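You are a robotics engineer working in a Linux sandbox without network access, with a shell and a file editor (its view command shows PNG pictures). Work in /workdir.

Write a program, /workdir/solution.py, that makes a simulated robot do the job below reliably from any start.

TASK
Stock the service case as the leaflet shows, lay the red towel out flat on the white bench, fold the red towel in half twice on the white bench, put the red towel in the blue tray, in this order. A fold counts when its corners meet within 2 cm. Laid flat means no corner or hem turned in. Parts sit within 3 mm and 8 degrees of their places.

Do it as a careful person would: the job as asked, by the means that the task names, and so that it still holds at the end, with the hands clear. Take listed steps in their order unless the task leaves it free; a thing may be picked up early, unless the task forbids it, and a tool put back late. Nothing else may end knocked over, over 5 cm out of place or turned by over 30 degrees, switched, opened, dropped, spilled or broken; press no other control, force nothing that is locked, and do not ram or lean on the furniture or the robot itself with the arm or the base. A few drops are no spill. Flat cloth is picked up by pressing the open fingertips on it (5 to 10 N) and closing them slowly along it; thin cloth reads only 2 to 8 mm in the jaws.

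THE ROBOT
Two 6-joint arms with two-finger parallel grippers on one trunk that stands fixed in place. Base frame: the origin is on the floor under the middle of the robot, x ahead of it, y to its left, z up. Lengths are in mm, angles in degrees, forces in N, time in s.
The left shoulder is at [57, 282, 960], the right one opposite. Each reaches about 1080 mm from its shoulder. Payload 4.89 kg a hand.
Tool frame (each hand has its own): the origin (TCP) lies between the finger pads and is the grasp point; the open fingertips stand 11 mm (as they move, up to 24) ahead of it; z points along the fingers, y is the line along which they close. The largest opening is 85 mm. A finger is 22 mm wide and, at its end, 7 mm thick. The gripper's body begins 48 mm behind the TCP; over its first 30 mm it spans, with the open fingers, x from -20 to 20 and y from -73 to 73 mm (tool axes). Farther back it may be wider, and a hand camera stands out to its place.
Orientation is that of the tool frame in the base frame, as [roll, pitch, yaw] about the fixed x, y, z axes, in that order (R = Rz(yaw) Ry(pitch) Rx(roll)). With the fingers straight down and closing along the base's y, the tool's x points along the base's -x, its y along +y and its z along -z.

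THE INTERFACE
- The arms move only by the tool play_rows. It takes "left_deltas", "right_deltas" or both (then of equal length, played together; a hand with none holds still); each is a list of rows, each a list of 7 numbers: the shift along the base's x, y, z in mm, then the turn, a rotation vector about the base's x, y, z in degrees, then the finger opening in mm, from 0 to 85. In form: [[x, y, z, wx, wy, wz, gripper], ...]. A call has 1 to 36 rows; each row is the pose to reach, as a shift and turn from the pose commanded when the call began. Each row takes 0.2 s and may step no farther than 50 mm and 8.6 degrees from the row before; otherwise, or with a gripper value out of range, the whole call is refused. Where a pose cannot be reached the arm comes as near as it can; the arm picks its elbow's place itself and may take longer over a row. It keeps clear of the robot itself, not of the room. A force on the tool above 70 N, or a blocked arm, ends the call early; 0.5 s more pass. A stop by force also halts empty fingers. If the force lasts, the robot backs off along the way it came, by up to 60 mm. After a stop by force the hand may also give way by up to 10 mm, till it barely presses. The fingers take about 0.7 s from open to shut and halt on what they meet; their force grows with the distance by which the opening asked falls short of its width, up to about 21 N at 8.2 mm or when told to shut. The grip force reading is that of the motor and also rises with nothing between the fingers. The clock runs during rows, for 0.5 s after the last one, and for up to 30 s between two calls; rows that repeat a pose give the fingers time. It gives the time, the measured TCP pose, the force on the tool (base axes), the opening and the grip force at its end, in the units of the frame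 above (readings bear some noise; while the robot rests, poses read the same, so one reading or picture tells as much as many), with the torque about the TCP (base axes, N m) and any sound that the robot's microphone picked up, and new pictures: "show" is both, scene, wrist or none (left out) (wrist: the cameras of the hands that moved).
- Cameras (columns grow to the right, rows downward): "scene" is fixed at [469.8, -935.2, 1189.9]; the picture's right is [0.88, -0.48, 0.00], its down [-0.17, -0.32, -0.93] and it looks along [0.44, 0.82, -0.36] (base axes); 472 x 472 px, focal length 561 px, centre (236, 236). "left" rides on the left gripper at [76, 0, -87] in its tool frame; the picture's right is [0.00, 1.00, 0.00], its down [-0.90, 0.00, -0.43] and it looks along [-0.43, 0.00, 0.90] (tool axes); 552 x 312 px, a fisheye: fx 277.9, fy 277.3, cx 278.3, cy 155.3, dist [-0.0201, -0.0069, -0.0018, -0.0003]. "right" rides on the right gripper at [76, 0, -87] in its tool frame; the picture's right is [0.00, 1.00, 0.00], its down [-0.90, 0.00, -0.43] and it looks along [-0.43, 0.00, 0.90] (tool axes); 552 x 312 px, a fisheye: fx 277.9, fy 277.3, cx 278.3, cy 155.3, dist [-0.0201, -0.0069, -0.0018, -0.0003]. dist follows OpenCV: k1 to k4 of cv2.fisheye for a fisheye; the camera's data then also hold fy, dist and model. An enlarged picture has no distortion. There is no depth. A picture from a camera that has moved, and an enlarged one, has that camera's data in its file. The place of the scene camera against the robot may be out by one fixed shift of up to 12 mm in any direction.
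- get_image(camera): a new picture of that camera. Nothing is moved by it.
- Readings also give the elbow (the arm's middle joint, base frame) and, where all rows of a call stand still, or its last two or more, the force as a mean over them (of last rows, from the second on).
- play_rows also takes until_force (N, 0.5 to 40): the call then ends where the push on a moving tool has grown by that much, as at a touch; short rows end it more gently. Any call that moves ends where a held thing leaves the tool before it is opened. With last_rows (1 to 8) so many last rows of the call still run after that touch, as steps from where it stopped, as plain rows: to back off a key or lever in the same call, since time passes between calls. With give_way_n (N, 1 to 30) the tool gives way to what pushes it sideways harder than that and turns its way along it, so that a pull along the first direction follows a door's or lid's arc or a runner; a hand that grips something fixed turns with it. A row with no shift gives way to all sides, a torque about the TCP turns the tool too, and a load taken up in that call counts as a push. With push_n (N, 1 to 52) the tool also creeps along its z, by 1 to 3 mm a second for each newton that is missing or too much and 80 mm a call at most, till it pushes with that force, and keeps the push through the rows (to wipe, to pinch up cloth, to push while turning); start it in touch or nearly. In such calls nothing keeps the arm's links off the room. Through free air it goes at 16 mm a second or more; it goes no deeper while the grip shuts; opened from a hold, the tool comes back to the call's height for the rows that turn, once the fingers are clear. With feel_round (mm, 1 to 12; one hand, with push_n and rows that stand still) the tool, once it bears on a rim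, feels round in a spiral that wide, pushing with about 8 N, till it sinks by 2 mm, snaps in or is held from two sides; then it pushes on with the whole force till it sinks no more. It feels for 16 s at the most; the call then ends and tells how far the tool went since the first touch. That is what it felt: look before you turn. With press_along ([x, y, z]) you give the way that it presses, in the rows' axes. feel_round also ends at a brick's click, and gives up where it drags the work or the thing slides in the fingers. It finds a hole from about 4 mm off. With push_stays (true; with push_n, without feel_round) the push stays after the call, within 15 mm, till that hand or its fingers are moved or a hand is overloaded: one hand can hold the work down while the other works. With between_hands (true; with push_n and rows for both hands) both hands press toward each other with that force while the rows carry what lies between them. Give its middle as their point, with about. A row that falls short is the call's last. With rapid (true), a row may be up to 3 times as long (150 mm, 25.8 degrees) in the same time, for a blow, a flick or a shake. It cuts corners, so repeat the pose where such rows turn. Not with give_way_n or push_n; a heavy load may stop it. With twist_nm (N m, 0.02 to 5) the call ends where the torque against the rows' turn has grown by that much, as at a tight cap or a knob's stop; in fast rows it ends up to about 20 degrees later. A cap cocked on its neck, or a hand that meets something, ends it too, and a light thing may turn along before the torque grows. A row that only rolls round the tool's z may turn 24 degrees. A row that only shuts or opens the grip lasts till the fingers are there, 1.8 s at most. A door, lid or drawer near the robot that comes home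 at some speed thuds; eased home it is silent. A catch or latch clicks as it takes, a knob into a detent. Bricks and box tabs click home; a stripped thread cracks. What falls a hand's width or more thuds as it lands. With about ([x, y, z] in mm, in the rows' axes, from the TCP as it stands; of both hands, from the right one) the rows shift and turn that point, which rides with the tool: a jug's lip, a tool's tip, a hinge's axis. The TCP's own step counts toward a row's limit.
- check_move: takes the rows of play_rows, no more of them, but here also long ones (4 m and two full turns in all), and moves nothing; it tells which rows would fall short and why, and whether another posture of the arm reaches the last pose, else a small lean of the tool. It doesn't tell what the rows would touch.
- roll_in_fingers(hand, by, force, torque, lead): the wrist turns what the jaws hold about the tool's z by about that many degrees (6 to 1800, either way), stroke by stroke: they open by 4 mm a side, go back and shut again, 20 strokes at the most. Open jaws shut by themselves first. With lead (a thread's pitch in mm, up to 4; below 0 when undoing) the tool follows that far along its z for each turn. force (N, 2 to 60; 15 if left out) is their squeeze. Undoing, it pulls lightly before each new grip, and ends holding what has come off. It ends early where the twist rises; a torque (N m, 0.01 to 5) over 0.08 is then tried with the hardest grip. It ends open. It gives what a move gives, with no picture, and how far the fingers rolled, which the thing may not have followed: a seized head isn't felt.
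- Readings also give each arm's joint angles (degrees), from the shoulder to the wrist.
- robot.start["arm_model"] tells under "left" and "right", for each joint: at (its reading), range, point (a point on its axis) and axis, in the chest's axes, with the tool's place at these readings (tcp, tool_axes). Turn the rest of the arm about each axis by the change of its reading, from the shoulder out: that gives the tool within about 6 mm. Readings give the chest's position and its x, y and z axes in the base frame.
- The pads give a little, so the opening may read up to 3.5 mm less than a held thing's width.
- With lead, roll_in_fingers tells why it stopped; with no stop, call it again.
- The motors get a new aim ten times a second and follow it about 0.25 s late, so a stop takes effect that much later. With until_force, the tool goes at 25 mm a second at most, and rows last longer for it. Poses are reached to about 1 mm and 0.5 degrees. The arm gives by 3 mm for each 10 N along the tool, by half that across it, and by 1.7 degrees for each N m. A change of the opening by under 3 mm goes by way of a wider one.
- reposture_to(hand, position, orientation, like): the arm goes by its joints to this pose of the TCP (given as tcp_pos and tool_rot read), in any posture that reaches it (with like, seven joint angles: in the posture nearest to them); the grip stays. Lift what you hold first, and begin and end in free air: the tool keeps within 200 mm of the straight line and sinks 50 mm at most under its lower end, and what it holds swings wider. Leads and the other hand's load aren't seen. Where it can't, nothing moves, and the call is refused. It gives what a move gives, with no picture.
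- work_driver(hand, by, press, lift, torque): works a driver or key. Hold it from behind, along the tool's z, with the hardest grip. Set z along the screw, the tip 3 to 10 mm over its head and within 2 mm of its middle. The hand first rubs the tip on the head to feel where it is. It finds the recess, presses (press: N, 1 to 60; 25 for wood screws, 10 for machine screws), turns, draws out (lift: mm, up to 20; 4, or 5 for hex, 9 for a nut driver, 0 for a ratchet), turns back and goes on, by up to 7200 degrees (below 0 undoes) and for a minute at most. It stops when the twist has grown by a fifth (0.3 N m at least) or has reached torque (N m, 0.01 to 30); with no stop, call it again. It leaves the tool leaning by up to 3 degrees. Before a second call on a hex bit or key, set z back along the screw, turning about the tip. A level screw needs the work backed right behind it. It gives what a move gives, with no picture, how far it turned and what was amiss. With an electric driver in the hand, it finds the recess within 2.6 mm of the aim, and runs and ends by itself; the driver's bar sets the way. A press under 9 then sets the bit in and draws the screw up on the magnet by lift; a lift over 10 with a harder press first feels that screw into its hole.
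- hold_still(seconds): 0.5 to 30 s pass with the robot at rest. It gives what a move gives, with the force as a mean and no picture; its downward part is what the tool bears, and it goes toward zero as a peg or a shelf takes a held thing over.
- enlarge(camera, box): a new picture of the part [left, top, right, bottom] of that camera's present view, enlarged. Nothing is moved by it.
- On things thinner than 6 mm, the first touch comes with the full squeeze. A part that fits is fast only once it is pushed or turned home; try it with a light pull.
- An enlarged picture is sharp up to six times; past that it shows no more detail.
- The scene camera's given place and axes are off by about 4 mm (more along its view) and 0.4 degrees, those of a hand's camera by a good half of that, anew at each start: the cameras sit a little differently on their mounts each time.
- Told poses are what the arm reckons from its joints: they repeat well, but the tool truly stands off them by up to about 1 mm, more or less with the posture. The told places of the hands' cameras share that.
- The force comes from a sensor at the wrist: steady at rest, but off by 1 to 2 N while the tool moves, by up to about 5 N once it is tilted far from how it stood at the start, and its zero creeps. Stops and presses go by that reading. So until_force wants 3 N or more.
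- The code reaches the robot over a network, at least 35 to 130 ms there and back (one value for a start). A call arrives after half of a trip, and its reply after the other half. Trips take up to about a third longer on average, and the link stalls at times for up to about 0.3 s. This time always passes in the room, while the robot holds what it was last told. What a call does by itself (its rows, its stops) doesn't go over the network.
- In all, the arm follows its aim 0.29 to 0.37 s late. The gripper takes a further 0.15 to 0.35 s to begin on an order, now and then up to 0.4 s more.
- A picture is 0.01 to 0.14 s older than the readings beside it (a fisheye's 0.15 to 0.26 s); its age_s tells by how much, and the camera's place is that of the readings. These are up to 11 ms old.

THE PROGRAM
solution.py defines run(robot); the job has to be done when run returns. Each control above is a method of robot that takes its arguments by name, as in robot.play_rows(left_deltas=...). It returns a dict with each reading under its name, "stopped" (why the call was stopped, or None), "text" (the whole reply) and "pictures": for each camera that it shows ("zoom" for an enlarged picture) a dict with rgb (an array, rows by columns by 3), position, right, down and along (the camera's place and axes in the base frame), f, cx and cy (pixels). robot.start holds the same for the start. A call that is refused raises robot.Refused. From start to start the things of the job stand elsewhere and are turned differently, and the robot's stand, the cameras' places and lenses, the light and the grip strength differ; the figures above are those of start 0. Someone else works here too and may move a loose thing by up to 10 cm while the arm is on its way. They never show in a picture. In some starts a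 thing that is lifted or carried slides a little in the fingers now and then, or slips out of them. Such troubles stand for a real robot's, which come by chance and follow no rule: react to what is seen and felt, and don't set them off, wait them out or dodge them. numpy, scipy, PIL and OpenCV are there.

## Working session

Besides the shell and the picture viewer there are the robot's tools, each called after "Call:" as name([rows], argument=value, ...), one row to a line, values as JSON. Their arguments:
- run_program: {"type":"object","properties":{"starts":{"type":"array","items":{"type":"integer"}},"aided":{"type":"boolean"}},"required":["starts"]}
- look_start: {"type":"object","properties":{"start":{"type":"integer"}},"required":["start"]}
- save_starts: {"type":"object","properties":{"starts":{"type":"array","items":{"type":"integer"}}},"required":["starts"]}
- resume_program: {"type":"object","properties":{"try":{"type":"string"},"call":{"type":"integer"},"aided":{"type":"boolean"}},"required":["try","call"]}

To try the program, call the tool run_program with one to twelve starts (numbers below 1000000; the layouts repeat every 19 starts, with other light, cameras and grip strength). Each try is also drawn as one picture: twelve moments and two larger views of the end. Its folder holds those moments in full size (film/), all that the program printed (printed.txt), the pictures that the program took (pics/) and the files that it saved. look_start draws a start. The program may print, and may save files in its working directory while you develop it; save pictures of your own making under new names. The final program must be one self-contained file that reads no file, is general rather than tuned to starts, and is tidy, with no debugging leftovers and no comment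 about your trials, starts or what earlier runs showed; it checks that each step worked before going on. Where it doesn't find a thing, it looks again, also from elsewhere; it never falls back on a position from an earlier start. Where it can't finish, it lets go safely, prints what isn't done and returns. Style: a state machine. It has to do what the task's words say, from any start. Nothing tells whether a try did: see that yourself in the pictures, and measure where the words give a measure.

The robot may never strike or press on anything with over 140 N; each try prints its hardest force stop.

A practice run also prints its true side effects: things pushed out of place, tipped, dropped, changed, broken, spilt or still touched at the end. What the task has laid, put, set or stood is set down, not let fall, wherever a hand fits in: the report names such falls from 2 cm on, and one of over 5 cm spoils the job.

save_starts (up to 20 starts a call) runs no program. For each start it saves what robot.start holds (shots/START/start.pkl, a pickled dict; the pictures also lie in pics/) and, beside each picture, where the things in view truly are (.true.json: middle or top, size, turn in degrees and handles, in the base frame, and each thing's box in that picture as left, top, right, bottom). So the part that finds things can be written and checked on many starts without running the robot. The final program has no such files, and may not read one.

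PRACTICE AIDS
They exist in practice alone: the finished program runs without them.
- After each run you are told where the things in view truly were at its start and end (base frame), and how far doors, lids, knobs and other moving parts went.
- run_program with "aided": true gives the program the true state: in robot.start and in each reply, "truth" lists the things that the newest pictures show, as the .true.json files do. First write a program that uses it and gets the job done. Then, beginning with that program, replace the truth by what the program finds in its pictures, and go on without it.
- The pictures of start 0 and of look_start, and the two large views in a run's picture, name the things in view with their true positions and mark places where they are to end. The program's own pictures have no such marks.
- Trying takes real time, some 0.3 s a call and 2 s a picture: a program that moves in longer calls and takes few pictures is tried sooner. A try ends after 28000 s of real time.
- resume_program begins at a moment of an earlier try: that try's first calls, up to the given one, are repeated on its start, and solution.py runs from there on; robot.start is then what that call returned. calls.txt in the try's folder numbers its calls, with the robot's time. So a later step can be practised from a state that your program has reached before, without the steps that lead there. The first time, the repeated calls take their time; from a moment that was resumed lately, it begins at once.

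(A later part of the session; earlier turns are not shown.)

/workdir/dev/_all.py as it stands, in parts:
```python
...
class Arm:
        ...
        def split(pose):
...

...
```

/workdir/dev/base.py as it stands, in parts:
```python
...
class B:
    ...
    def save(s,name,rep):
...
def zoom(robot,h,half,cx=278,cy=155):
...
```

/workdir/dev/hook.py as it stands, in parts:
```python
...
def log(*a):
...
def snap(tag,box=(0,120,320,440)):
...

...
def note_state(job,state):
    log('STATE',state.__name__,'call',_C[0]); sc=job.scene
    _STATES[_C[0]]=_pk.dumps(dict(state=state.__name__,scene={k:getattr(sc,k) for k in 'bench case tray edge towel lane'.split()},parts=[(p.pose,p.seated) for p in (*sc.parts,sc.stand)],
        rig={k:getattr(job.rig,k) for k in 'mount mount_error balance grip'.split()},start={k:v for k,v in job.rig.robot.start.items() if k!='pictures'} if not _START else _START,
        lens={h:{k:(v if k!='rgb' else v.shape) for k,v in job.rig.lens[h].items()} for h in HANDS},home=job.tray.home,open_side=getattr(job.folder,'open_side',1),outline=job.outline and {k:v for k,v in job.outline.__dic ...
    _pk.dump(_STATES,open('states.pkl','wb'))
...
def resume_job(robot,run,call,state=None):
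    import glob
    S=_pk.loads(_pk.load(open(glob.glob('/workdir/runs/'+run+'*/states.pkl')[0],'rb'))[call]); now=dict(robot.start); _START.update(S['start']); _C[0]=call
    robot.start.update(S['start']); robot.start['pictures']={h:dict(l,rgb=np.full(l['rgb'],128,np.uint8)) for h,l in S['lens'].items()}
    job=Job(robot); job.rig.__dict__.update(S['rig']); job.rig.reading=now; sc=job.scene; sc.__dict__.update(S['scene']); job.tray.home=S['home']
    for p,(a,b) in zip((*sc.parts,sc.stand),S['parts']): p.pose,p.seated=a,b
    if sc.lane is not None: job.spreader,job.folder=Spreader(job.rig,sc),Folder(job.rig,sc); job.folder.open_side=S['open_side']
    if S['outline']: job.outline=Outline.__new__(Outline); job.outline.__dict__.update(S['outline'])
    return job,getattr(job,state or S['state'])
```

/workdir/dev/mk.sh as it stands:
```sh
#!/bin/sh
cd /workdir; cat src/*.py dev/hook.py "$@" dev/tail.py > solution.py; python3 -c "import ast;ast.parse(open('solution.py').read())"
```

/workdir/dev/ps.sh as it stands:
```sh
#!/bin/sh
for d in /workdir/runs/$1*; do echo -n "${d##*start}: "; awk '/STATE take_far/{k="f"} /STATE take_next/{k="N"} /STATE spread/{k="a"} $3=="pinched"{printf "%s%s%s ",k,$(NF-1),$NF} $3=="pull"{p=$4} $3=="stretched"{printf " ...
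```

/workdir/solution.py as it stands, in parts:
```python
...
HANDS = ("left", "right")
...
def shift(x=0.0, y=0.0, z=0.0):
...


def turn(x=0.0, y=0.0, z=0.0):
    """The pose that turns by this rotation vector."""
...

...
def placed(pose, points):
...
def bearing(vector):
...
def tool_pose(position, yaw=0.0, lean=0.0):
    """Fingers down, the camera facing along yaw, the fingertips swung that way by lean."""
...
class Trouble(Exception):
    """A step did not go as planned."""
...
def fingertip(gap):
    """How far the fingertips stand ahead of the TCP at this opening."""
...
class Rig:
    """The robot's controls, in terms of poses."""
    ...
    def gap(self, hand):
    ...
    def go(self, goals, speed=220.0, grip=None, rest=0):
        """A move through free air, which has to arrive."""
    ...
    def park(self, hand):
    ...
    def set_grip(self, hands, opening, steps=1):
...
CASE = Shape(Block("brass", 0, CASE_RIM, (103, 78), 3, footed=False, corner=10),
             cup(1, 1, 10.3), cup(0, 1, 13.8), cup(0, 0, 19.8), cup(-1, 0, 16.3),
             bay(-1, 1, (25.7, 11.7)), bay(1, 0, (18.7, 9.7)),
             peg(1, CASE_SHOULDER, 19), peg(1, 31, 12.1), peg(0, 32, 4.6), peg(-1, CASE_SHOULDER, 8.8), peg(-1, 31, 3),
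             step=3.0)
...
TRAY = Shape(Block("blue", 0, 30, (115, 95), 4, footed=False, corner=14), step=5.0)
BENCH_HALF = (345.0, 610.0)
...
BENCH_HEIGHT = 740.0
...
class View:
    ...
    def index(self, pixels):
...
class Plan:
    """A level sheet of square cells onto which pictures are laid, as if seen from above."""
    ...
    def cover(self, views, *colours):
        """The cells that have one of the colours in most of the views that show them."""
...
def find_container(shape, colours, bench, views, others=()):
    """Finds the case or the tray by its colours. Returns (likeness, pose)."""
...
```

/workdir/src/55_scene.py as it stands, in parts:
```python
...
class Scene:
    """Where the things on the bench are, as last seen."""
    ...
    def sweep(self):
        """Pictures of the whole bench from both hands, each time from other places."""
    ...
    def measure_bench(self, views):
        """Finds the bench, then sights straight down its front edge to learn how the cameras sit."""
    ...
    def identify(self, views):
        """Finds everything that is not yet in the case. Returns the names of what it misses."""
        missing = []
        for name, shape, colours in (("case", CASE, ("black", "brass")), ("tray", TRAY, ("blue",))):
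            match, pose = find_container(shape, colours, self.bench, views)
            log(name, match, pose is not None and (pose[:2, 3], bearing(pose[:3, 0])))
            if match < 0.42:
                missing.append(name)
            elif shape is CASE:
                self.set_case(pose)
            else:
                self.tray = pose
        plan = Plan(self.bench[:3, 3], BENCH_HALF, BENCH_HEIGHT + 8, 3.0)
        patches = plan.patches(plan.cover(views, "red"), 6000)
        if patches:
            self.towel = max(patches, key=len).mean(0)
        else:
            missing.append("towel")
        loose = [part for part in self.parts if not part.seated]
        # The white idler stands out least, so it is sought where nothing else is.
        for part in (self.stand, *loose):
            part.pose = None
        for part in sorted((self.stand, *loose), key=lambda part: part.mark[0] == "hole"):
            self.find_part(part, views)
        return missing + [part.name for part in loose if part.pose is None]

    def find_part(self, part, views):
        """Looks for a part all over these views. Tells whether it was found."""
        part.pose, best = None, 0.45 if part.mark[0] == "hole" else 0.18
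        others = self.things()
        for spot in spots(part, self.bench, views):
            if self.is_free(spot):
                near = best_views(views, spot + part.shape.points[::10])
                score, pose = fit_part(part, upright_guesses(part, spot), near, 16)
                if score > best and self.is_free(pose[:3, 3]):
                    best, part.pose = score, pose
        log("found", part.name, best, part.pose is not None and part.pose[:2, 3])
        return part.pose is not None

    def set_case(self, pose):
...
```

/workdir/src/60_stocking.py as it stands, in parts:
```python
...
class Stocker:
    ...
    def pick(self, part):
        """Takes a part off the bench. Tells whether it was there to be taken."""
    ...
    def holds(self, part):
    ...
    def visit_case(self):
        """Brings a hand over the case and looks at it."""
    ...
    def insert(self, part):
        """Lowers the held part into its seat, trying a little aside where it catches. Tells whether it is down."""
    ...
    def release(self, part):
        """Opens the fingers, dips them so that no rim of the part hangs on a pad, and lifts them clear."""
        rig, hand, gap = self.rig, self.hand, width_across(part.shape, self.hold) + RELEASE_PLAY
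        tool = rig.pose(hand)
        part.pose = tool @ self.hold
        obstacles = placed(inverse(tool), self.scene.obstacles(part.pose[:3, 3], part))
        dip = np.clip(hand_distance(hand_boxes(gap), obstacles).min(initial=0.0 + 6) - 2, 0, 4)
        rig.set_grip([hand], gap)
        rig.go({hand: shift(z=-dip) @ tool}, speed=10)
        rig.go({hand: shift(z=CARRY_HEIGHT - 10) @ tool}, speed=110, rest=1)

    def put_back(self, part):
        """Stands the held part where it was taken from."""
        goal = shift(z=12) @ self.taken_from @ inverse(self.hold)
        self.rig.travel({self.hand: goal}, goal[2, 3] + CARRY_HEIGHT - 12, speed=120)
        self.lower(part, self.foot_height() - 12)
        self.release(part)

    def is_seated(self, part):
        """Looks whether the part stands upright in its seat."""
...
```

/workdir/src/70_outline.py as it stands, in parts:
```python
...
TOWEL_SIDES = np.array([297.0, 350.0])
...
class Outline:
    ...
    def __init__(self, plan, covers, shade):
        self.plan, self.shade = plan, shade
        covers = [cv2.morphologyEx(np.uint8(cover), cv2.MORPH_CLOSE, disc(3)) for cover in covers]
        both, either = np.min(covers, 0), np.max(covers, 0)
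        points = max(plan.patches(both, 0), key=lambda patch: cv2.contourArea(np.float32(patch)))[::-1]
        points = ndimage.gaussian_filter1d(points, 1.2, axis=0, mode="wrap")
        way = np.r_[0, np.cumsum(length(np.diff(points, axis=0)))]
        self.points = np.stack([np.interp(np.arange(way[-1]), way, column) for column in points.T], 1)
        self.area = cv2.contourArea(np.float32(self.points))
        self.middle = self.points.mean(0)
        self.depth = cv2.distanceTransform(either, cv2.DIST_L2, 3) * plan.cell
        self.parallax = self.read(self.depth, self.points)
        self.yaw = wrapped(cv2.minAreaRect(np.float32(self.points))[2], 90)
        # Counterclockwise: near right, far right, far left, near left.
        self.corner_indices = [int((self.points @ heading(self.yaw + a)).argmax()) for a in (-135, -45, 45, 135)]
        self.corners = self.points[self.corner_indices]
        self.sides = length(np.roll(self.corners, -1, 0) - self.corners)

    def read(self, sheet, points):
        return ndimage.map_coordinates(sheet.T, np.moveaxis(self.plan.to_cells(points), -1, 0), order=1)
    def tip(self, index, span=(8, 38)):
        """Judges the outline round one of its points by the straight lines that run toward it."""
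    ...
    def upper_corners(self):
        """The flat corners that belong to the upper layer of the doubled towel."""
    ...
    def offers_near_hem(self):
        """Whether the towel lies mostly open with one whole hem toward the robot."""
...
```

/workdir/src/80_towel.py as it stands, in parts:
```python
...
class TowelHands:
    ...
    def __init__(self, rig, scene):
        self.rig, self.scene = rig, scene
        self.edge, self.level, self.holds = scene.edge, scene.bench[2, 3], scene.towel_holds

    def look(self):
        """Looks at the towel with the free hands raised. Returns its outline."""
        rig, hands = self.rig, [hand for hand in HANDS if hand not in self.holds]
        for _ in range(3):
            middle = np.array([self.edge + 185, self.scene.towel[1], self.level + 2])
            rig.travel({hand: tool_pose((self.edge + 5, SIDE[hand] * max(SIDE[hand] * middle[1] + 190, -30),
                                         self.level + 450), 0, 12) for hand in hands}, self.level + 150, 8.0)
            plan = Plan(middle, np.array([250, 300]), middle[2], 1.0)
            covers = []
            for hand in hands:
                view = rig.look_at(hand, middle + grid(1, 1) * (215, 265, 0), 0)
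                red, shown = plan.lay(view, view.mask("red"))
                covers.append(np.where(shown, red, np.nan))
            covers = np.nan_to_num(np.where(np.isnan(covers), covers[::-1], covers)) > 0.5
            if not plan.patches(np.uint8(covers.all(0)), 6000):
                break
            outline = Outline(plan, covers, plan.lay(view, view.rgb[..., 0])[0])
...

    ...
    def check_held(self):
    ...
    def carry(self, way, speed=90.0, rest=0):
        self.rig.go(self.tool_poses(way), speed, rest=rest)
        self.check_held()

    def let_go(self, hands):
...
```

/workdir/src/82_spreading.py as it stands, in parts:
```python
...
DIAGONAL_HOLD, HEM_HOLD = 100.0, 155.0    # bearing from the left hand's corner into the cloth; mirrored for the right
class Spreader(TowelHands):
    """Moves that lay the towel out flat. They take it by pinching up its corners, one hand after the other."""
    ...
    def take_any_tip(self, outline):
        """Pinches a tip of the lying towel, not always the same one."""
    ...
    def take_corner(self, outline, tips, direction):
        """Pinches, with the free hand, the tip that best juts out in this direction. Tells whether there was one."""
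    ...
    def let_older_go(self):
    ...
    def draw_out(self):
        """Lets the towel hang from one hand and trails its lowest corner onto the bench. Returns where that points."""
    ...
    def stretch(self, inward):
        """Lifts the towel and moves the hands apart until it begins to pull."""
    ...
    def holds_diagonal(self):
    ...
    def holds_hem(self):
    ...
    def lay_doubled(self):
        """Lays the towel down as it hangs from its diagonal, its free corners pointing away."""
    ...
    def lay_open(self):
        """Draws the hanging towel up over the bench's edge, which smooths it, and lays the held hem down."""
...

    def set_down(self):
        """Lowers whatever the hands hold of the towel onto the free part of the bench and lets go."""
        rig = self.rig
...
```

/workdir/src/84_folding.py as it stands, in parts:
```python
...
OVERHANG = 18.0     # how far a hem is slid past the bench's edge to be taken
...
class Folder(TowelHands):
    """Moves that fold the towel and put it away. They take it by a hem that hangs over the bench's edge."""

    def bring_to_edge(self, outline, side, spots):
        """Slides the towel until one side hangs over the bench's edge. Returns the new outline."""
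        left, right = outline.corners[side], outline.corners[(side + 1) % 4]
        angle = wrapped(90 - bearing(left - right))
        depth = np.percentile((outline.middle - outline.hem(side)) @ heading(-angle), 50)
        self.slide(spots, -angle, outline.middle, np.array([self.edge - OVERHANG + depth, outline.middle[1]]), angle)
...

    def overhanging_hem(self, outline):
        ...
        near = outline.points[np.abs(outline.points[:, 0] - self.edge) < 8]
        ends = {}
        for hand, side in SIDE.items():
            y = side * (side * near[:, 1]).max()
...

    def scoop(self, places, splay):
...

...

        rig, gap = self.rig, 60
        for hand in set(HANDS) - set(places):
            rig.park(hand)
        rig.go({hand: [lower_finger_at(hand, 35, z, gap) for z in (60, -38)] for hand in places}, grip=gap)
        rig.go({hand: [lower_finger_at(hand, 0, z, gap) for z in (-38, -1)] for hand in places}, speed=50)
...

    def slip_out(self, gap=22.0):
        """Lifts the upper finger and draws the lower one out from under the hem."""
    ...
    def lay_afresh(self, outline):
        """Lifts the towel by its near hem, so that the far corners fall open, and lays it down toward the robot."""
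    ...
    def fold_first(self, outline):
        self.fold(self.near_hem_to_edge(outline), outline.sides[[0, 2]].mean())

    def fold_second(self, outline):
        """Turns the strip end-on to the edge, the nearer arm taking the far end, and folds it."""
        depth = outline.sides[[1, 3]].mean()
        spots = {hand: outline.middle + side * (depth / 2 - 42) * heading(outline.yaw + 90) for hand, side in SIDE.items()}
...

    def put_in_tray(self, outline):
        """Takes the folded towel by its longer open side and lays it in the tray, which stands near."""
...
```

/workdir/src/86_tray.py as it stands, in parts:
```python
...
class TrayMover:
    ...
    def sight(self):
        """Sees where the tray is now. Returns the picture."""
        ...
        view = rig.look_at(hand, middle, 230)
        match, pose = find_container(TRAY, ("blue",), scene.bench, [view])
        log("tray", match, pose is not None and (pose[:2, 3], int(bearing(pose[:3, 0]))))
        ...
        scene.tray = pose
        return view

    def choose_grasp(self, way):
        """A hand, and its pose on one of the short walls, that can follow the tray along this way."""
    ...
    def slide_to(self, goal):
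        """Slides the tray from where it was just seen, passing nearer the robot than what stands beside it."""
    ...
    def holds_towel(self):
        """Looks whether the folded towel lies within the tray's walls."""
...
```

```bash
cd /workdir && cat > src/90_job.py <<'E'
# ---------------------------------------------------------------- the state machine

STEPS = ("stocking the service case", "laying the towel out flat", "the first fold", "the second fold",
         "putting the towel in the tray", "sliding the tray back to its place")
STOCKED, FLAT, FOLDED_ONCE, FOLDED_TWICE, IN_TRAY, TIDY = range(1, len(STEPS) + 1)


class Job:
    """Each state is a method that does one step, checks it and returns the next state."""

    def __init__(self, robot):
        self.troubles = (Trouble, robot.Refused)
        self.rig = Rig(robot)
        self.scene = Scene(self.rig)
        self.stocker, self.spreader, self.folder, self.tray = (
            skill(self.rig, self.scene) for skill in (Stocker, Spreader, Folder, TrayMover))
        self.progress = 0      # how many of the steps are done
        self.part = None       # the part that is being stocked
        self.outline = None    # of the towel, as last seen
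        self.sides = None      # that the flat or folded towel should have by now
        # For each state: how often it may be entered, and the state that follows when it meets trouble.
        self.rules = {
            self.survey: (16, self.survey),
            self.take_part: (28, self.put_part_back),
            self.seat_part: (20, self.put_part_back),
            self.put_part_back: (12, self.survey),
            self.make_room: (10, self.make_room),
            self.spread_towel: (24, self.regain_towel),
            self.take_far_corner: (40, self.regain_towel),
            self.take_next_corner: (20, self.regain_towel),
            self.open_towel: (12, self.regain_towel),
            self.regain_towel: (16, self.set_towel_down),
            self.smooth_towel: (10, self.set_towel_down),
            self.check_towel: (26, self.make_room),
            self.fold_once: (6, self.set_towel_down),
            self.fold_again: (6, self.set_towel_down),
            self.fetch_tray: (8, self.fetch_tray),
            self.fill_tray: (4, self.set_towel_down),
            self.set_towel_down: (12, self.set_towel_down),
            self.give_up: (2, self.give_up),
            self.return_tray: (4, self.return_tray),
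            self.withdraw: (2, self.withdraw),
        }

    def run(self, state):
        visits = Counter()
        endings = {self.give_up: self.return_tray, self.return_tray: self.withdraw, self.withdraw: None}
        while state:
            visits[state] += 1
            limit, after_trouble = self.rules[state]
            note_state(self, state)
            try:
                state = state() if visits[state] <= limit else endings.get(state, self.give_up)
            except self.troubles as trouble:
                print(f"{state.__name__}: {trouble}"); log("TROUBLE", trouble); snap("trouble")
                state = after_trouble
        print("The job is done." if self.progress == TIDY else "Not done: " + "; ".join(STEPS[self.progress:]))

    def survey(self):
        scene = self.scene
        views = scene.sweep()
        if scene.bench is None:
            scene.measure_bench(views)
        missing = scene.identify(views)
        if missing:
            raise Trouble("not found: " + ", ".join(missing))
        self.stocker.visit_case()
        return self.take_part

    def take_part(self):
        self.part = next((part for part in self.scene.parts if not part.seated), None)
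        if self.part is None:
            self.progress = STOCKED
            return self.make_room
        self.stocker.choose_grasp(self.part)
        return self.seat_part if self.stocker.pick(self.part) else self.survey

    def seat_part(self):
        stocker, part = self.stocker, self.part
        stocker.carry(part)
        if not stocker.insert(part):
            raise Trouble(f"the {part.name} does not go into its seat")
        stocker.release(part)
        part.seated = stocker.is_seated(part)
        return self.take_part if part.seated else self.survey

    def put_part_back(self):
        self.stocker.put_back(self.part)
        return self.survey

    def make_room(self):
        scene = self.scene
        scene.lane = max(placed(scene.case, CASE.points)[:, 1].max() + 205, 30)
        self.tray.sight()
        rim = placed(scene.tray, TRAY.points)
        if ((rim[:, 0] < scene.edge + 395) & (np.abs(rim[:, 1] - scene.lane) < 215)).any():
            y = max(scene.tray[1, 3], min(scene.case[1, 3] + 495, scene.bench[1, 3] + BENCH_HALF[1] - 130))
            self.tray.slide_to(shift(scene.edge + 500, y, scene.bench[2, 3]) @ turn(z=90))
        return self.spread_towel

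    def spread_towel(self):
        self.outline = self.spreader.look()
        snap("look")
        if self.outline.offers_near_hem():
            return self.smooth_towel
        self.spreader.take_any_tip(self.outline)
        return self.take_far_corner

    def take_far_corner(self):
        spreader = self.spreader
        if len(spreader.holds) == 2:
            spreader.let_older_go()
        for least_quality in (0.4, 0, 0):
            direction, outline = spreader.draw_out(), spreader.look()
            if spreader.take_corner(outline, [tip for tip in outline.tips() if tip.quality > least_quality], direction):
                spreader.stretch(DIAGONAL_HOLD)
                return self.take_next_corner if spreader.holds_diagonal() else self.take_far_corner
        return self.set_towel_down

    def take_next_corner(self):
        spreader = self.spreader
        spreader.lay_doubled()
        spreader.let_older_go()
        outline = spreader.look()
        if not spreader.take_corner(outline, outline.upper_corners(), 0):
            return self.take_far_corner
        spreader.stretch(HEM_HOLD)
        return self.open_towel if spreader.holds_hem() else self.take_far_corner

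    def open_towel(self):
        self.spreader.lay_open()
        return self.spread_towel

    def regain_towel(self):
        self.spreader.open_empty_hands()
        return self.take_far_corner if self.spreader.holds else self.spread_towel

    def smooth_towel(self):
        self.folder.lay_afresh(self.outline)
        self.progress, self.sides = FLAT, TOWEL_SIDES
        return self.check_towel

    def check_towel(self):
        progress, self.progress = self.progress, STOCKED
        self.outline = self.folder.look()
        snap("flat" if progress == FLAT else "folded")
        flaw = self.outline.flaw(self.sides, 13 if progress == FLAT else 20)
        if flaw:
            raise Trouble(f"{STEPS[progress - 1]} went wrong: {flaw}")
        self.progress = progress
        return {FLAT: self.fold_once, FOLDED_ONCE: self.fold_again, FOLDED_TWICE: self.fetch_tray}[progress]

    def fold_once(self):
        self.folder.fold_first(self.outline)
        self.progress, self.sides = FOLDED_ONCE, (self.outline.width, self.outline.length / 2)
        return self.check_towel

    def fold_again(self):
        self.folder.fold_second(self.outline)
        self.progress, self.sides = FOLDED_TWICE, (self.outline.length, self.outline.width / 2)
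        return self.check_towel

    def fetch_tray(self):
        scene = self.scene
        self.tray.sight()
        self.tray.slide_to(shift(self.outline.points[:, 0].max() + 115, scene.lane, scene.bench[2, 3]) @ turn(z=90))
        return self.fill_tray

    def fill_tray(self):
        self.folder.put_in_tray(self.folder.look())
        snap("in tray")
        if not self.tray.holds_towel():
            raise Trouble("the towel does not lie within the tray")
        self.progress = IN_TRAY
        return self.return_tray

    def set_towel_down(self):
        self.folder.set_down()
        return self.check_towel if self.progress >= FLAT else self.spread_towel

    def give_up(self):
        if self.part:
            self.stocker.put_back(self.part)
        self.folder.set_down()
        return self.return_tray

    def return_tray(self):
        if self.tray.home is not None:
            self.tray.sight()
            self.tray.slide_to(self.tray.home)
        if self.progress == IN_TRAY:
            self.progress = TIDY
        snap("end")
        return self.withdraw

    def withdraw(self):
        self.rig.set_grip(HANDS, 40.0)
        for hand in HANDS:
            self.rig.park(hand)


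def run(robot):
    job = Job(robot)
    job.run(job.survey)
E
python3 - <<'E'
p='/workdir/src/82_spreading.py'; s=open(p).read()
s=s[:s.index("\n    def set_down")]+"\n\n"
open(p,'w').write(s)
p='/workdir/src/80_towel.py'; s=open(p).read()
s=s.replace('''        self.edge, self.level, self.holds = scene.edge, scene.bench[2, 3], scene.towel_holds
''','''        self.holds = scene.towel_holds

    @property
    def edge(self):
        return self.scene.edge

    @property
    def level(self):
        return self.scene.bench[2, 3]
''')
s=s.replace("        for _ in range(3):\n            middle","        for _ in range(4):\n            middle")
s=s.replace('''6000):
                break
''','''6000):
                if self.holds or not self.scene.find_towel(self.scene.sweep()):
                    break
                continue
''')
s=s.rstrip()+'''

    def open_empty_hands(self):
        empty = [hand for hand in self.holds if self.rig.grip[hand] > 0 or self.rig.gap(hand) < 0.5]
        if empty:
            self.let_go(empty)

    def set_down(self):
        """Lowers whatever the hands hold of the towel onto the free part of the bench and lets go."""
        self.open_empty_hands()
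        if not self.holds:
            return
        tips = {hand: self.rig.pose(hand) @ shift(z=fingertip(0)) for hand in self.holds}
        middle = np.mean([pose[:3, 3] for pose in tips.values()], 0)
        for hand, pose in tips.items():
            self.holds[hand] = tool_pose((*(pose[:2, 3] - middle[:2]), 0), bearing(-pose[:3, 0]))
        self.scene.towel = np.array([self.edge + 170, self.scene.lane + 30])
        self.carry([(*middle[:2], 300, 0, 0), (*self.scene.towel, 400, 0, 0), (*self.scene.towel, 40, 0, 0)])
        self.let_go(list(self.holds))


'''
open(p,'w').write(s)
p='/workdir/src/84_folding.py'; s=open(p).read()
s=s.replace('''        self.check_held()
        return middle''','''        if any(rig.gap(hand) < 0.5 for hand in places):
            self.slip_out()
            raise Trouble("the hem did not come between the fingers")
        return middle''')
s=s.replace('''        ends = {}
''','''        if outline.points[:, 0].min() > self.edge - OVERHANG / 2:
            raise Trouble("the hem does not hang over the edge")
        ends = {}
''')
s=s.replace("outline.sides[[0, 2]].mean()","outline.length").replace("outline.sides[[1, 3]].mean()","outline.width")
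s=s.replace('''        for hand in set(HANDS) - set(places):
            rig.park(hand)
''','')
s=s.replace('''over the bench's edge."""

    def bring_to_edge''','''over the bench's edge."""

    def __init__(self, rig, scene):
        super().__init__(rig, scene)
        self.open_side = 1    # where the corners of the twice folded towel lie: to the left (1) or right (-1)

    def bring_to_edge''')
open(p,'w').write(s)
p='/workdir/src/70_outline.py'; s=open(p).read()
s=s.replace('''-1, 0) - self.corners)
''','''-1, 0) - self.corners)
        self.length, self.width = self.sides.reshape(2, 2).mean(0)    # away from the robot, and across
''')
open(p,'w').write(s)
p='/workdir/src/55_scene.py'; s=open(p).read()
a=s.index("        missing = []\n"); b=s.index("        loose = [part")
s=s[:a]+'''        finders = {"case": self.find_case, "tray": self.find_tray, "towel": self.find_towel}
        missing = [name for name, find in finders.items() if not find(views)]
'''+s[b:]
s=s.replace('''    def find_part(self''','''    def find_case(self, views):
        match, pose = find_container(CASE, ("black", "brass"), self.bench, views)
        log("case", match, pose is not None and (pose[:2, 3], bearing(pose[:3, 0])))
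        if match > 0.42:
            self.set_case(pose)
        return match > 0.42

    def find_tray(self, views):
        match, pose = find_container(TRAY, ("blue",), self.bench, views)
        log("tray", match, pose is not None and (pose[:2, 3], int(bearing(pose[:3, 0]))))
        if match > 0.42:
            self.tray = pose
        return match > 0.42

    def find_towel(self, views):
        plan = Plan(self.bench[:3, 3], BENCH_HALF, BENCH_HEIGHT + 8, 3.0)
        patches = plan.patches(plan.cover(views, "red"), 6000)
        if patches:
            self.towel = max(patches, key=len).mean(0)
        return bool(patches)

    def find_part(self''')
open(p,'w').write(s)
p='/workdir/src/86_tray.py'; s=open(p).read()
a=s.index("        match, pose = find_container"); b=s.index("        return view")
s=s[:a]+'''        if not scene.find_tray([view]):
            scene.find_tray(scene.sweep())
            raise Trouble("the tray is not where it was")
'''+s[b:]
open(p,'w').write(s)
p='/workdir/src/60_stocking.py'; s=open(p).read()
s=s.replace('''        """Stands the held part where it was taken from."""
''','''        """Stands the part, if it is still in the fingers, where it was taken from."""
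        if not self.holds(part):
            return
''').replace("initial=0.0 + 6","initial=6.0")
open(p,'w').write(s)
p='/workdir/dev/hook.py'; s=open(p).read()
s=s.replace("home=job.tray.home,","home=job.tray.home,progress=job.progress,sides=job.sides,holds=dict(sc.towel_holds),sp={k:getattr(job.spreader,k) for k in ('span','drop','twists')},")
s=s.replace("    if sc.lane is not None: job.spreader,job.folder=Spreader(job.rig,sc),Folder(job.rig,sc); job.folder.open_side=S['open_side']","    job.folder.open_side=S['open_side']; job.progress,job.sides=S['progress'],S['sides']; sc.towel_holds.update(S['holds']); job.spreader.__dict__.update(S['sp'])")
open(p,'w').write(s)
E
dev/mk.sh; cat > dev/names.py <<'E'
"""undefined global names and unknown self attributes in a file"""
import ast,sys,builtins,symtable,re
src=open(sys.argv[1]).read(); t=symtable.symtable(src,'f','exec'); G={s.get_name() for s in t.get_symbols() if s.is_assigned() or s.is_imported() or s.is_namespace()}|set(dir(builtins))
def walk(t):
    for s in t.get_symbols():
        if s.is_global() and s.is_referenced() and s.get_name() not in G: print('undefined',t.get_name(),s.get_name())
        if t.get_type()=='function' and s.is_local() and not s.is_referenced() and not s.is_parameter() and s.get_name() not in('_',) and not any(s.get_name() in [x.get_name() for x in c.get_symbols()] for c in t.get_children()): print('unused',t.get_name(),s.get_name())
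    for c in t.get_children(): walk(c)
walk(t)
T=ast.parse(src); D={n.name for n in ast.walk(T) if isinstance(n,ast.FunctionDef)}|{n.attr for n in ast.walk(T) if isinstance(n,ast.Attribute) and isinstance(n.ctx,ast.Store)}|{n.target.id for n in ast.walk(T) if isinstance(n,ast.AnnAssign)}
for n in ast.walk(T):
    if isinstance(n,ast.Attribute) and n.attr not in D and (getattr(n.value,'id',0) or getattr(n.value,'attr',0)) in ('self','scene','rig','spreader','stocker','folder','outline','tip','part'): print('attr',n.lineno,n.attr)
for n in sorted(D|(G-set(dir(builtins)))):
    if len(re.findall(r'\b'+n+r'\b',src))<2: print('once',n)
E
python3 dev/names.py solution.py
```

```text
unused __init__ chest
unused move leg
unused move at
unused move opening
unused align k
unused sweep offset
unused sweep x
unused sweep lean
unused find_part others
unused obstacles foot
unused choose_grasp round_part
unused choose_grasp round_seat
unused __init__ way
unused slide first
unused tool_poses hold
unused scoop lower_finger_at
unused slip_out pose
unused take_far_corner least_quality
attr 2168 __dict__
attr 2170 __dict__
attr 2171 __dict__
attr 2161 __dict__
once __post_init__
once report
once resume_job
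```

Call:
run_program(starts=[9,13,16,17,18,4], aided=true)

```text
start 9: the program ran to its end; ended at 777 s after 453 calls; force stops 0; side effects: none; picture: runs/044_start9/film.png
truly, at the start (base frame, mm): service case middle [943.0, -306.0, 756.0], turned -176.0 degrees; belt carton middle [771.0, -352.0, 775.0], turned 62.0 degrees; rod oil bottle middle [727.0, -432.0, 778.0], turned 155.0 degrees; swab tube middle [797.0, -77.0, 781.0], turned -86.0 degrees; spare feed motor middle [841.0, -148.0, 769.0], turned 9.0 degrees; grease pot middle [895.0, -75.0, 758.0], turned -32.0 degrees; fuse carton middle [898.0, -449.0, 760.0], turned 147.0 degrees; flanged idler middle [713.0, -326.0, 749.0], turned -35.0 degrees; idler spring middle [763.0, -257.0, 761.0], turned 126.0 degrees; small tape roll middle [725.0, -167.0, 749.0], turned 172.0 degrees; red towel middle [756.0, 342.0, 759.0], its own corners [[718.0, 364.0, 741.0], [703.0, 218.0, 751.0], [777.0, 236.0, 753.0], [855.0, 437.0, 741.0]], 31% lying open; white bench top [945.0, 50.0, 740.0], turned -90.0 degrees; blue tray top [1051.0, 266.0, 744.0], turned -107.0 degrees; spring stand middle [655.0, -375.0, 749.0], turned 0.0 degrees
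truly, at the end (base frame, mm): service case middle [943.0, -306.0, 756.0], turned -176.0 degrees; belt carton middle [1010.0, -348.0, 780.0], turned 4.0 degrees; rod oil bottle middle [947.0, -352.0, 783.0], turned 152.0 degrees; swab tube middle [882.0, -357.0, 786.0], turned -115.0 degrees; spare feed motor middle [1007.0, -301.0, 774.0], turned -45.0 degrees; grease pot middle [943.0, -305.0, 763.0], turned -176.0 degrees; fuse carton middle [879.0, -310.0, 765.0], turned 4.0 degrees; flanged idler middle [1004.0, -254.0, 766.0], turned -71.0 degrees; idler spring middle [940.0, -258.0, 766.0], turned 75.0 degrees; small tape roll middle [876.0, -262.0, 766.0], turned 67.0 degrees; red towel middle [1046.0, 269.0, 748.0], its own corners [[1003.0, 372.0, 746.0], [1004.0, 372.0, 745.0], [1005.0, 369.0, 754.0], [1003.0, 370.0, 748.0]], 27% lying open; white bench top [945.0, 50.0, 740.0], turned -90.0 degrees; blue tray top [1050.0, 267.0, 744.0], turned -106.0 degrees; spring stand middle [655.0, -375.0, 749.0], turned 0.0 degrees
The job is done.

start 13: the program ran to its end; ended at 827 s after 481 calls; force stops 0; side effects: none; picture: runs/044_start13/film.png
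truly, at the start (base frame, mm): service case middle [938.0, -231.0, 756.0], turned 175.0 degrees; belt carton middle [738.0, -261.0, 775.0], turned 21.0 degrees; rod oil bottle middle [747.0, -359.0, 778.0], turned 102.0 degrees; swab tube middle [785.0, -204.0, 781.0], turned -109.0 degrees; spare feed motor middle [772.0, -409.0, 769.0], turned 79.0 degrees; grease pot middle [704.0, -170.0, 758.0], turned 46.0 degrees; fuse carton middle [659.0, -233.0, 760.0], turned -47.0 degrees; flanged idler middle [774.0, -150.0, 749.0], turned -97.0 degrees; idler spring middle [877.0, -410.0, 761.0], turned 27.0 degrees; small tape roll middle [885.0, -16.0, 749.0], turned 82.0 degrees; red towel middle [761.0, 425.0, 759.0], its own corners [[731.0, 444.0, 741.0], [691.0, 308.0, 744.0], [769.0, 327.0, 755.0], [871.0, 511.0, 741.0]], 28% lying open; white bench top [945.0, 50.0, 740.0], turned -90.0 degrees; blue tray top [1051.0, 384.0, 744.0], turned -76.0 degrees; spring stand middle [655.0, -375.0, 749.0], turned 0.0 degrees
truly, at the end (base frame, mm): service case middle [938.0, -231.0, 756.0], turned 175.0 degrees; belt carton middle [997.0, -283.0, 780.0], turned -5.0 degrees; rod oil bottle middle [934.0, -278.0, 783.0], turned 105.0 degrees; swab tube middle [870.0, -272.0, 786.0], turned -129.0 degrees; spare feed motor middle [1002.0, -238.0, 774.0], turned 38.0 degrees; grease pot middle [938.0, -231.0, 763.0], turned -5.0 degrees; fuse carton middle [874.0, -226.0, 765.0], turned -5.0 degrees; flanged idler middle [1006.0, -190.0, 766.0], turned -148.0 degrees; idler spring middle [942.0, -185.0, 766.0], turned 54.0 degrees; small tape roll middle [879.0, -179.0, 766.0], turned 161.0 degrees; red towel middle [1046.0, 383.0, 748.0], its own corners [[959.0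, 444.0, 750.0], [959.0, 449.0, 751.0], [961.0, 454.0, 745.0], [955.0, 448.0, 745.0]], 27% lying open; white bench top [945.0, 50.0, 740.0], turned -90.0 degrees; blue tray top [1052.0, 384.0, 744.0], turned -75.0 degrees; spring stand middle [655.0, -375.0, 749.0], turned 0.0 degrees
The job is done.

start 16: the program ran to its end; ended at 791 s after 450 calls; force stops 0; side effects: none; picture: runs/044_start16/film.png
truly, at the start (base frame, mm): service case middle [923.0, -286.0, 756.0], turned -83.0 degrees; belt carton middle [708.0, -219.0, 775.0], turned 175.0 degrees; rod oil bottle middle [791.0, -100.0, 778.0], turned -31.0 degrees; swab tube middle [786.0, -208.0, 781.0], turned -82.0 degrees; spare feed motor middle [716.0, -395.0, 769.0], turned 15.0 degrees; grease pot middle [626.0, -232.0, 758.0], turned -100.0 degrees; fuse carton middle [689.0, -34.0, 760.0], turned 87.0 degrees; flanged idler middle [745.0, -332.0, 749.0], turned -168.0 degrees; idler spring middle [679.0, -319.0, 761.0], turned 150.0 degrees; small tape roll middle [676.0, -469.0, 749.0], turned -177.0 degrees; red towel middle [728.0, 368.0, 759.0], its own corners [[705.0, 397.0, 741.0], [667.0, 264.0, 741.0], [725.0, 264.0, 766.0], [825.0, 468.0, 741.0]], 29% lying open; white bench top [945.0, 50.0, 740.0], turned -90.0 degrees; blue tray top [1088.0, 272.0, 744.0], turned -67.0 degrees; spring stand middle [655.0, -375.0, 749.0], turned 0.0 degrees
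truly, at the end (base frame, mm): service case middle [923.0, -287.0, 756.0], turned -83.0 degrees; belt carton middle [961.0, -217.0, 780.0], turned 97.0 degrees; rod oil bottle middle [970.0, -281.0, 783.0], turned -72.0 degrees; swab tube middle [979.0, -344.0, 786.0], turned -88.0 degrees; spare feed motor middle [916.0, -224.0, 774.0], turned 38.0 degrees; grease pot middle [923.0, -287.0, 763.0], turned -83.0 degrees; fuse carton middle [931.0, -350.0, 765.0], turned 97.0 degrees; flanged idler middle [869.0, -229.0, 766.0], turned -163.0 degrees; idler spring middle [877.0, -292.0, 766.0], turned 145.0 degrees; small tape roll middle [885.0, -356.0, 766.0], turned -170.0 degrees; red towel middle [1081.0, 274.0, 748.0], its own corners [[983.0, 326.0, 747.0], [983.0, 326.0, 745.0], [989.0, 329.0, 756.0], [985.0, 325.0, 748.0]], 27% lying open; white bench top [945.0, 50.0, 740.0], turned -90.0 degrees; blue tray top [1088.0, 271.0, 744.0], turned -67.0 degrees; spring stand middle [655.0, -375.0, 749.0], turned 0.0 degrees
The job is done.

start 17: the program ran to its end; ended at 818 s after 480 calls; force stops 0; side effects: none; picture: runs/044_start17/film.png
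truly, at the start (base frame, mm): service case middle [955.0, -374.0, 756.0], turned -101.0 degrees; belt carton middle [786.0, -503.0, 775.0], turned -17.0 degrees; rod oil bottle middle [762.0, -413.0, 778.0], turned -63.0 degrees; swab tube middle [793.0, -68.0, 781.0], turned -91.0 degrees; spare feed motor middle [669.0, -207.0, 769.0], turned 44.0 degrees; grease pot middle [793.0, -266.0, 758.0], turned 50.0 degrees; fuse carton middle [693.0, -465.0, 760.0], turned 85.0 degrees; flanged idler middle [643.0, -20.0, 749.0], turned -179.0 degrees; idler spring middle [723.0, -325.0, 761.0], turned -132.0 degrees; small tape roll middle [882.0, -148.0, 749.0], turned -46.0 degrees; red towel middle [723.0, 400.0, 761.0], its own corners [[694.0, 444.0, 741.0], [657.0, 298.0, 741.0], [725.0, 301.0, 761.0], [804.0, 511.0, 741.0]], 27% lying open; white bench top [945.0, 50.0, 740.0], turned -90.0 degrees; blue tray top [1040.0, 411.0, 744.0], turned -105.0 degrees; spring stand middle [655.0, -375.0, 749.0], turned 0.0 degrees
truly, at the end (base frame, mm): service case middle [955.0, -374.0, 756.0], turned -101.0 degrees; belt carton middle [1013.0, -320.0, 780.0], turned 79.0 degrees; rod oil bottle middle [1002.0, -383.0, 783.0], turned -92.0 degrees; swab tube middle [990.0, -446.0, 786.0], turned -121.0 degrees; spare feed motor middle [968.0, -311.0, 774.0], turned 49.0 degrees; grease pot middle [955.0, -374.0, 763.0], turned 79.0 degrees; fuse carton middle [943.0, -437.0, 765.0], turned 79.0 degrees; flanged idler middle [921.0, -302.0, 766.0], turned 142.0 degrees; idler spring middle [909.0, -365.0, 766.0], turned -141.0 degrees; small tape roll middle [897.0, -428.0, 766.0], turned -79.0 degrees; red towel middle [1036.0, 412.0, 747.0], its own corners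 [[993.0, 516.0, 747.0], [995.0, 516.0, 745.0], [996.0, 513.0, 754.0], [992.0, 514.0, 749.0]], 27% lying open; white bench top [945.0, 50.0, 740.0], turned -90.0 degrees; blue tray top [1041.0, 410.0, 744.0], turned -107.0 degrees; spring stand middle [655.0, -375.0, 749.0], turned 0.0 degrees
The job is done.

start 18: the program ran to its end; ended at 826 s after 471 calls; force stops 0; side effects: none; picture: runs/044_start18/film.png
truly, at the start (base frame, mm): service case middle [896.0, -84.0, 756.0], turned 91.0 degrees; belt carton middle [864.0, -272.0, 775.0], turned -15.0 degrees; rod oil bottle middle [962.0, -305.0, 778.0], turned -171.0 degrees; swab tube middle [769.0, -190.0, 781.0], turned -91.0 degrees; spare feed motor middle [775.0, -353.0, 769.0], turned 47.0 degrees; grease pot middle [771.0, -136.0, 758.0], turned -134.0 degrees; fuse carton middle [763.0, -261.0, 760.0], turned -62.0 degrees; flanged idler middle [652.0, -115.0, 749.0], turned 36.0 degrees; idler spring middle [670.0, -16.0, 761.0], turned 138.0 degrees; small tape roll middle [691.0, -220.0, 749.0], turned -59.0 degrees; red towel middle [749.0, 323.0, 762.0], its own corners [[725.0, 361.0, 741.0], [669.0, 236.0, 741.0], [712.0, 235.0, 773.0], [846.0, 418.0, 741.0]], 27% lying open; blue tray top [1003.0, 287.0, 744.0], turned -76.0 degrees; spring stand middle [655.0, -375.0, 749.0], turned 0.0 degrees; blue tray middle [1003.0, 287.0, 755.0], turned -76.0 degrees
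truly, at the end (base frame, mm): service case middle [896.0, -84.0, 756.0], turned 91.0 degrees; belt carton middle [850.0, -150.0, 780.0], turned 92.0 degrees; rod oil bottle middle [848.0, -86.0, 783.0], turned -137.0 degrees; swab tube middle [847.0, -22.0, 786.0], turned -120.0 degrees; spare feed motor middle [897.0, -148.0, 774.0], turned 72.0 degrees; grease pot middle [895.0, -85.0, 763.0], turned -89.0 degrees; fuse carton middle [895.0, -20.0, 765.0], turned -89.0 degrees; flanged idler middle [944.0, -147.0, 766.0], turned 20.0 degrees; idler spring middle [942.0, -84.0, 766.0], turned 135.0 degrees; small tape roll middle [941.0, -19.0, 766.0], turned -52.0 degrees; red towel middle [995.0, 287.0, 748.0], its own corners [[951.0, 184.0, 748.0], [943.0, 188.0, 748.0], [941.0, 191.0, 745.0], [951.0, 187.0, 754.0]], 27% lying open; blue tray top [1003.0, 287.0, 744.0], turned -76.0 degrees; spring stand middle [655.0, -375.0, 749.0], turned 0.0 degrees
The job is done.

start 4: the program ran to its end; ended at 848 s after 473 calls; force stops 0; side effects: none; picture: runs/044_start4/film.png
truly, at the start (base frame, mm): service case middle [973.0, -327.0, 756.0], turned -90.0 degrees; belt carton middle [668.0, -299.0, 775.0], turned -82.0 degrees; rod oil bottle middle [727.0, -502.0, 778.0], turned -81.0 degrees; swab tube middle [809.0, -198.0, 781.0], turned -79.0 degrees; spare feed motor middle [844.0, -319.0, 769.0], turned 168.0 degrees; grease pot middle [812.0, -20.0, 758.0], turned 72.0 degrees; fuse carton middle [708.0, -120.0, 760.0], turned -168.0 degrees; flanged idler middle [741.0, -347.0, 749.0], turned -152.0 degrees; idler spring middle [728.0, 28.0, 761.0], turned 138.0 degrees; small tape roll middle [708.0, -203.0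, 749.0], turned 125.0 degrees; red towel middle [744.0, 381.0, 759.0], its own corners [[711.0, 394.0, 741.0], [708.0, 256.0, 748.0], [761.0, 292.0, 772.0], [832.0, 489.0, 741.0]], 27% lying open; white bench top [945.0, 50.0, 740.0], turned -90.0 degrees; blue tray top [990.0, 341.0, 744.0], turned -97.0 degrees; spring stand middle [655.0, -375.0, 749.0], turned 0.0 degrees
truly, at the end (base frame, mm): service case middle [973.0, -327.0, 756.0], turned -90.0 degrees; belt carton middle [1020.0, -262.0, 780.0], turned -90.0 degrees; rod oil bottle middle [1020.0, -327.0, 783.0], turned -81.0 degrees; swab tube middle [1019.0, -390.0, 786.0], turned -88.0 degrees; spare feed motor middle [973.0, -263.0, 774.0], turned 173.0 degrees; grease pot middle [973.0, -326.0, 763.0], turned 90.0 degrees; fuse carton middle [973.0, -391.0, 765.0], turned 90.0 degrees; flanged idler middle [927.0, -262.0, 766.0], turned -154.0 degrees; idler spring middle [925.0, -326.0, 766.0], turned 120.0 degrees; small tape roll middle [926.0, -390.0, 766.0], turned 104.0 degrees; red towel middle [987.0, 344.0, 748.0], its own corners [[902.0, 275.0, 745.0], [912.0, 265.0, 753.0], [909.0, 263.0, 749.0], [907.0, 268.0, 749.0]], 27% lying open; white bench top [945.0, 50.0, 740.0], turned -90.0 degrees; blue tray top [992.0, 342.0, 744.0], turned -97.0 degrees; spring stand middle [655.0, -375.0, 749.0], turned 0.0 degrees
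The job is done.
```

```bash
cd /workdir; dev/ps.sh 044
```

```text
13: look=0.28 a[2.0,7.6] f[2.0,2.3] <372> f[3.2,2.3] <380> N[3.2,2.3] <185> look=0.92 flat=0.99 folded=0.51 folded=0.27 
16: look=0.29 a[2.9,7.3] f[2.9,2.9] <386> N[2.3,2.9] <185> look=0.92 flat=1.0 folded=0.51 folded=0.25 
17: look=0.27 a[2.8,8.1] f[2.5,2.5] <386> N[2.5,2.5] <197> look=0.98 flat=0.99 folded=0.5 folded=0.26 
18: look=0.27 a[2.5,6.8] f[2.5,2.2] <317> f[2.9,2.2] <380> N[2.9,2.5] <259> look=0.98 flat=1.0 folded=0.52 folded=0.25 
4: look=0.27 a[6.1,8.0] f[6.1,2.6] <318> f[2.6,2.6] <379> N[2.6,2.6] <262> look=0.97 flat=1.0 folded=0.51 folded=0.26 
9: look=0.31 a[2.6,8.2] f[2.6,2.3] <380> N[2.6,2.3] <207> look=0.97 flat=0.99 folded=0.5 folded=0.26 
```

```bash
cd /workdir && ls v | grep -i "leaf\|lf"; ls runs/044_start9/film; cat > dev/folds.py <<'E'
import sys,glob,re,numpy as np,ast
for d in sorted(glob.glob('/workdir/runs/'+sys.argv[1]+'*'),key=lambda d:int(d.split('start')[1])):
    out=[]; o=''
    for l in open(d+'/log.txt'):
        w=l.split()
        if w[2]=='outline': o=[np.int_(np.round(np.array(x.split(),float))).tolist() for x in re.findall(r'\[(.*?)\]',l)[:3]]
        if w[2] in('folded','flat','end') and "'[[" in l:
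            C=np.array(ast.literal_eval(l.split("'")[1])); D=np.sort([np.linalg.norm(C[i]-C[j]) for i in range(4) for j in range(i)]); D=D[D<80]
            out.append('%s %s %s'%(w[2],np.int_(D[-2:]).tolist() if len(D) else (C[:,2]-741).tolist(),'' if w[2]=='end' else str([o[0],max(o[1]),max(o[2])]).replace(' ','')))
    print(d.split('start')[1],' | '.join(out))
E
python3 dev/folds.py 044
```

```text
00_0s.png
01_28s.png
02_78s.png
03_114s.png
04_146s.png
05_184s.png
06_229s.png
07_293s.png
08_368s.png
09_522s.png
10_655s.png
11_777s.pngTraceback (most recent call last):
  File "/workdir/dev/folds.py", line 9, in <module>
    out.append('%s %s %s'%(w[2],np.int_(D[-2:]).tolist() if len(D) else (C[:,2]-741).tolist(),'' if w[2]=='end' else str([o[0],max(o[1]),max(o[2])]).replace(' ','')))
                                                                                                                          ~^^^
IndexError: string index out of range
```

View /workdir/runs/044_start9/film.png

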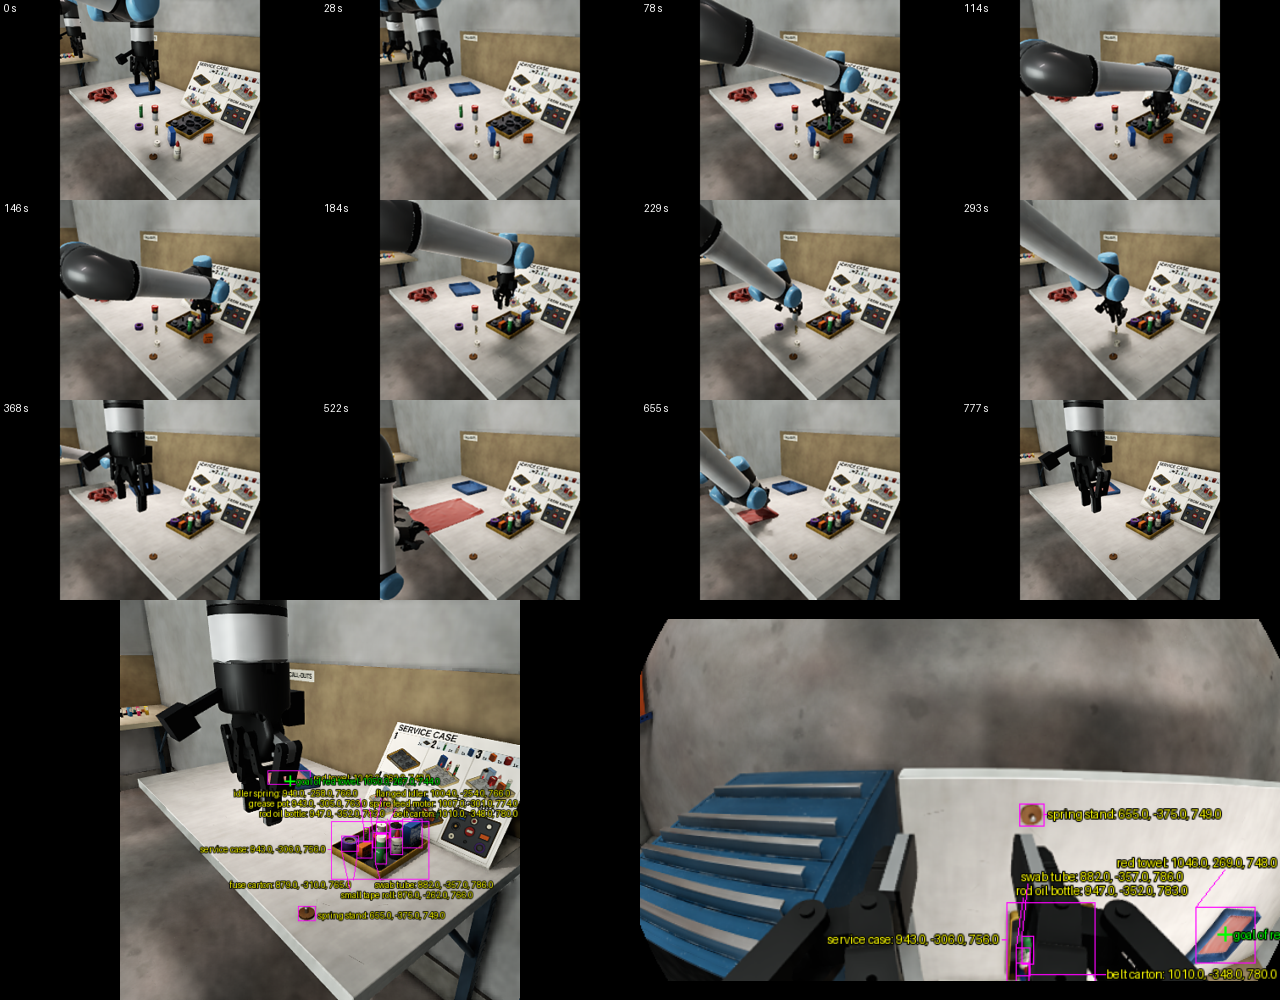

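```bash
cd /workdir && python3 - <<'E'
p='dev/folds.py'; s=open(p).read()
s=s.replace("        if w[2]=='outline': o=[np.int_(np.round(np.array(x.split(),float))).tolist() for x in re.findall(r'\\[(.*?)\\]',l)[:3]]","        if w[2]=='outline': o=[np.int_(np.round(np.array(x.split(),float))).tolist() for x in re.findall(r'\\[(.*?)\\]',l)[:3]]; out[-1]+=str([o[0],max(o[1]),max(o[2])]).replace(' ','')")
s=s.replace("'' if w[2]=='end' else str([o[0],max(o[1]),max(o[2])]).replace(' ','')","''")
open(p,'w').write(s)
E
python3 dev/folds.py 044; ls runs/001*/pics runs/002*/pics | grep -v json | head -40 | tr '\n' ' '; ls runs/001* | tr '\n' ' '
```

```text
4 flat [0, 4, 0, 3] [[292,346,294,353],6,2] | folded [2, 7] [[144,356,143,350],4,0] | folded [11, 15] [[179,140,179,144],6,0] | end [14, 16] 
9 flat [0, 1, 0, 9] [[350,280,349,286],9,2] | folded [3, 10] [[168,295,170,290],2,0] | folded [7, 9] [[143,173,146,176],5,2] | end [8, 9] 
13 flat [0, 0, 0, 0] [[350,284,348,292],10,1] | folded [2, 6] [[176,292,170,291],3,2] | folded [10, 12] [[143,172,148,173],4,0] | end [8, 11] 
16 flat [3, 3, 1, 15] [[352,284,353,293],9,3] | folded [8, 8] [[174,294,170,294],4,2] | folded [9, 10] [[144,174,145,174],3,0] | end [11, 12] 
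17 flat [2, 2, 4, 7] [[354,290,353,292],6,3] | folded [4, 7] [[170,294,175,292],3,0] | folded [10, 12] [[144,173,148,175],4,1] | end [8, 9] 
18 flat [3, 1, 0, 3] [[293,348,293,350],6,2] | folded [2, 5] [[145,354,142,348],2,2] | folded [8, 11] [[180,140,178,144],5,0] | end [12, 14] 
runs/002_start0/pics: 000_left.png 000_right.png 000_scene.png 001_left.png 001_right.png 001_scene.png 002_zoom.png 003_zoom.png 004_zoom.png 005_zoom.png 006_zoom.png 007_zoom.png 008_zoom.png 009_right.png 009_scene.png 010_zoom.png 011_right.png 011_scene.png 012_zoom.png 013_right.png 013_scene.png ls: cannot access 'runs/001*/pics': No such file or directory
ls: cannot access 'runs/001*': No such file or directory
```

```bash
cd /workdir && python3 - <<'E'
from PIL import Image
import glob
F=sorted(glob.glob('runs/002_start0/pics/*zoom.png'))
W=Image.new('RGB',(200*len(F),200))
for i,f in enumerate(F):
    im=Image.open(f); im.thumbnail((200,200)); W.paste(im,(200*i,0))
W.save('v/m.png')
E
```

```text
(no output)
```

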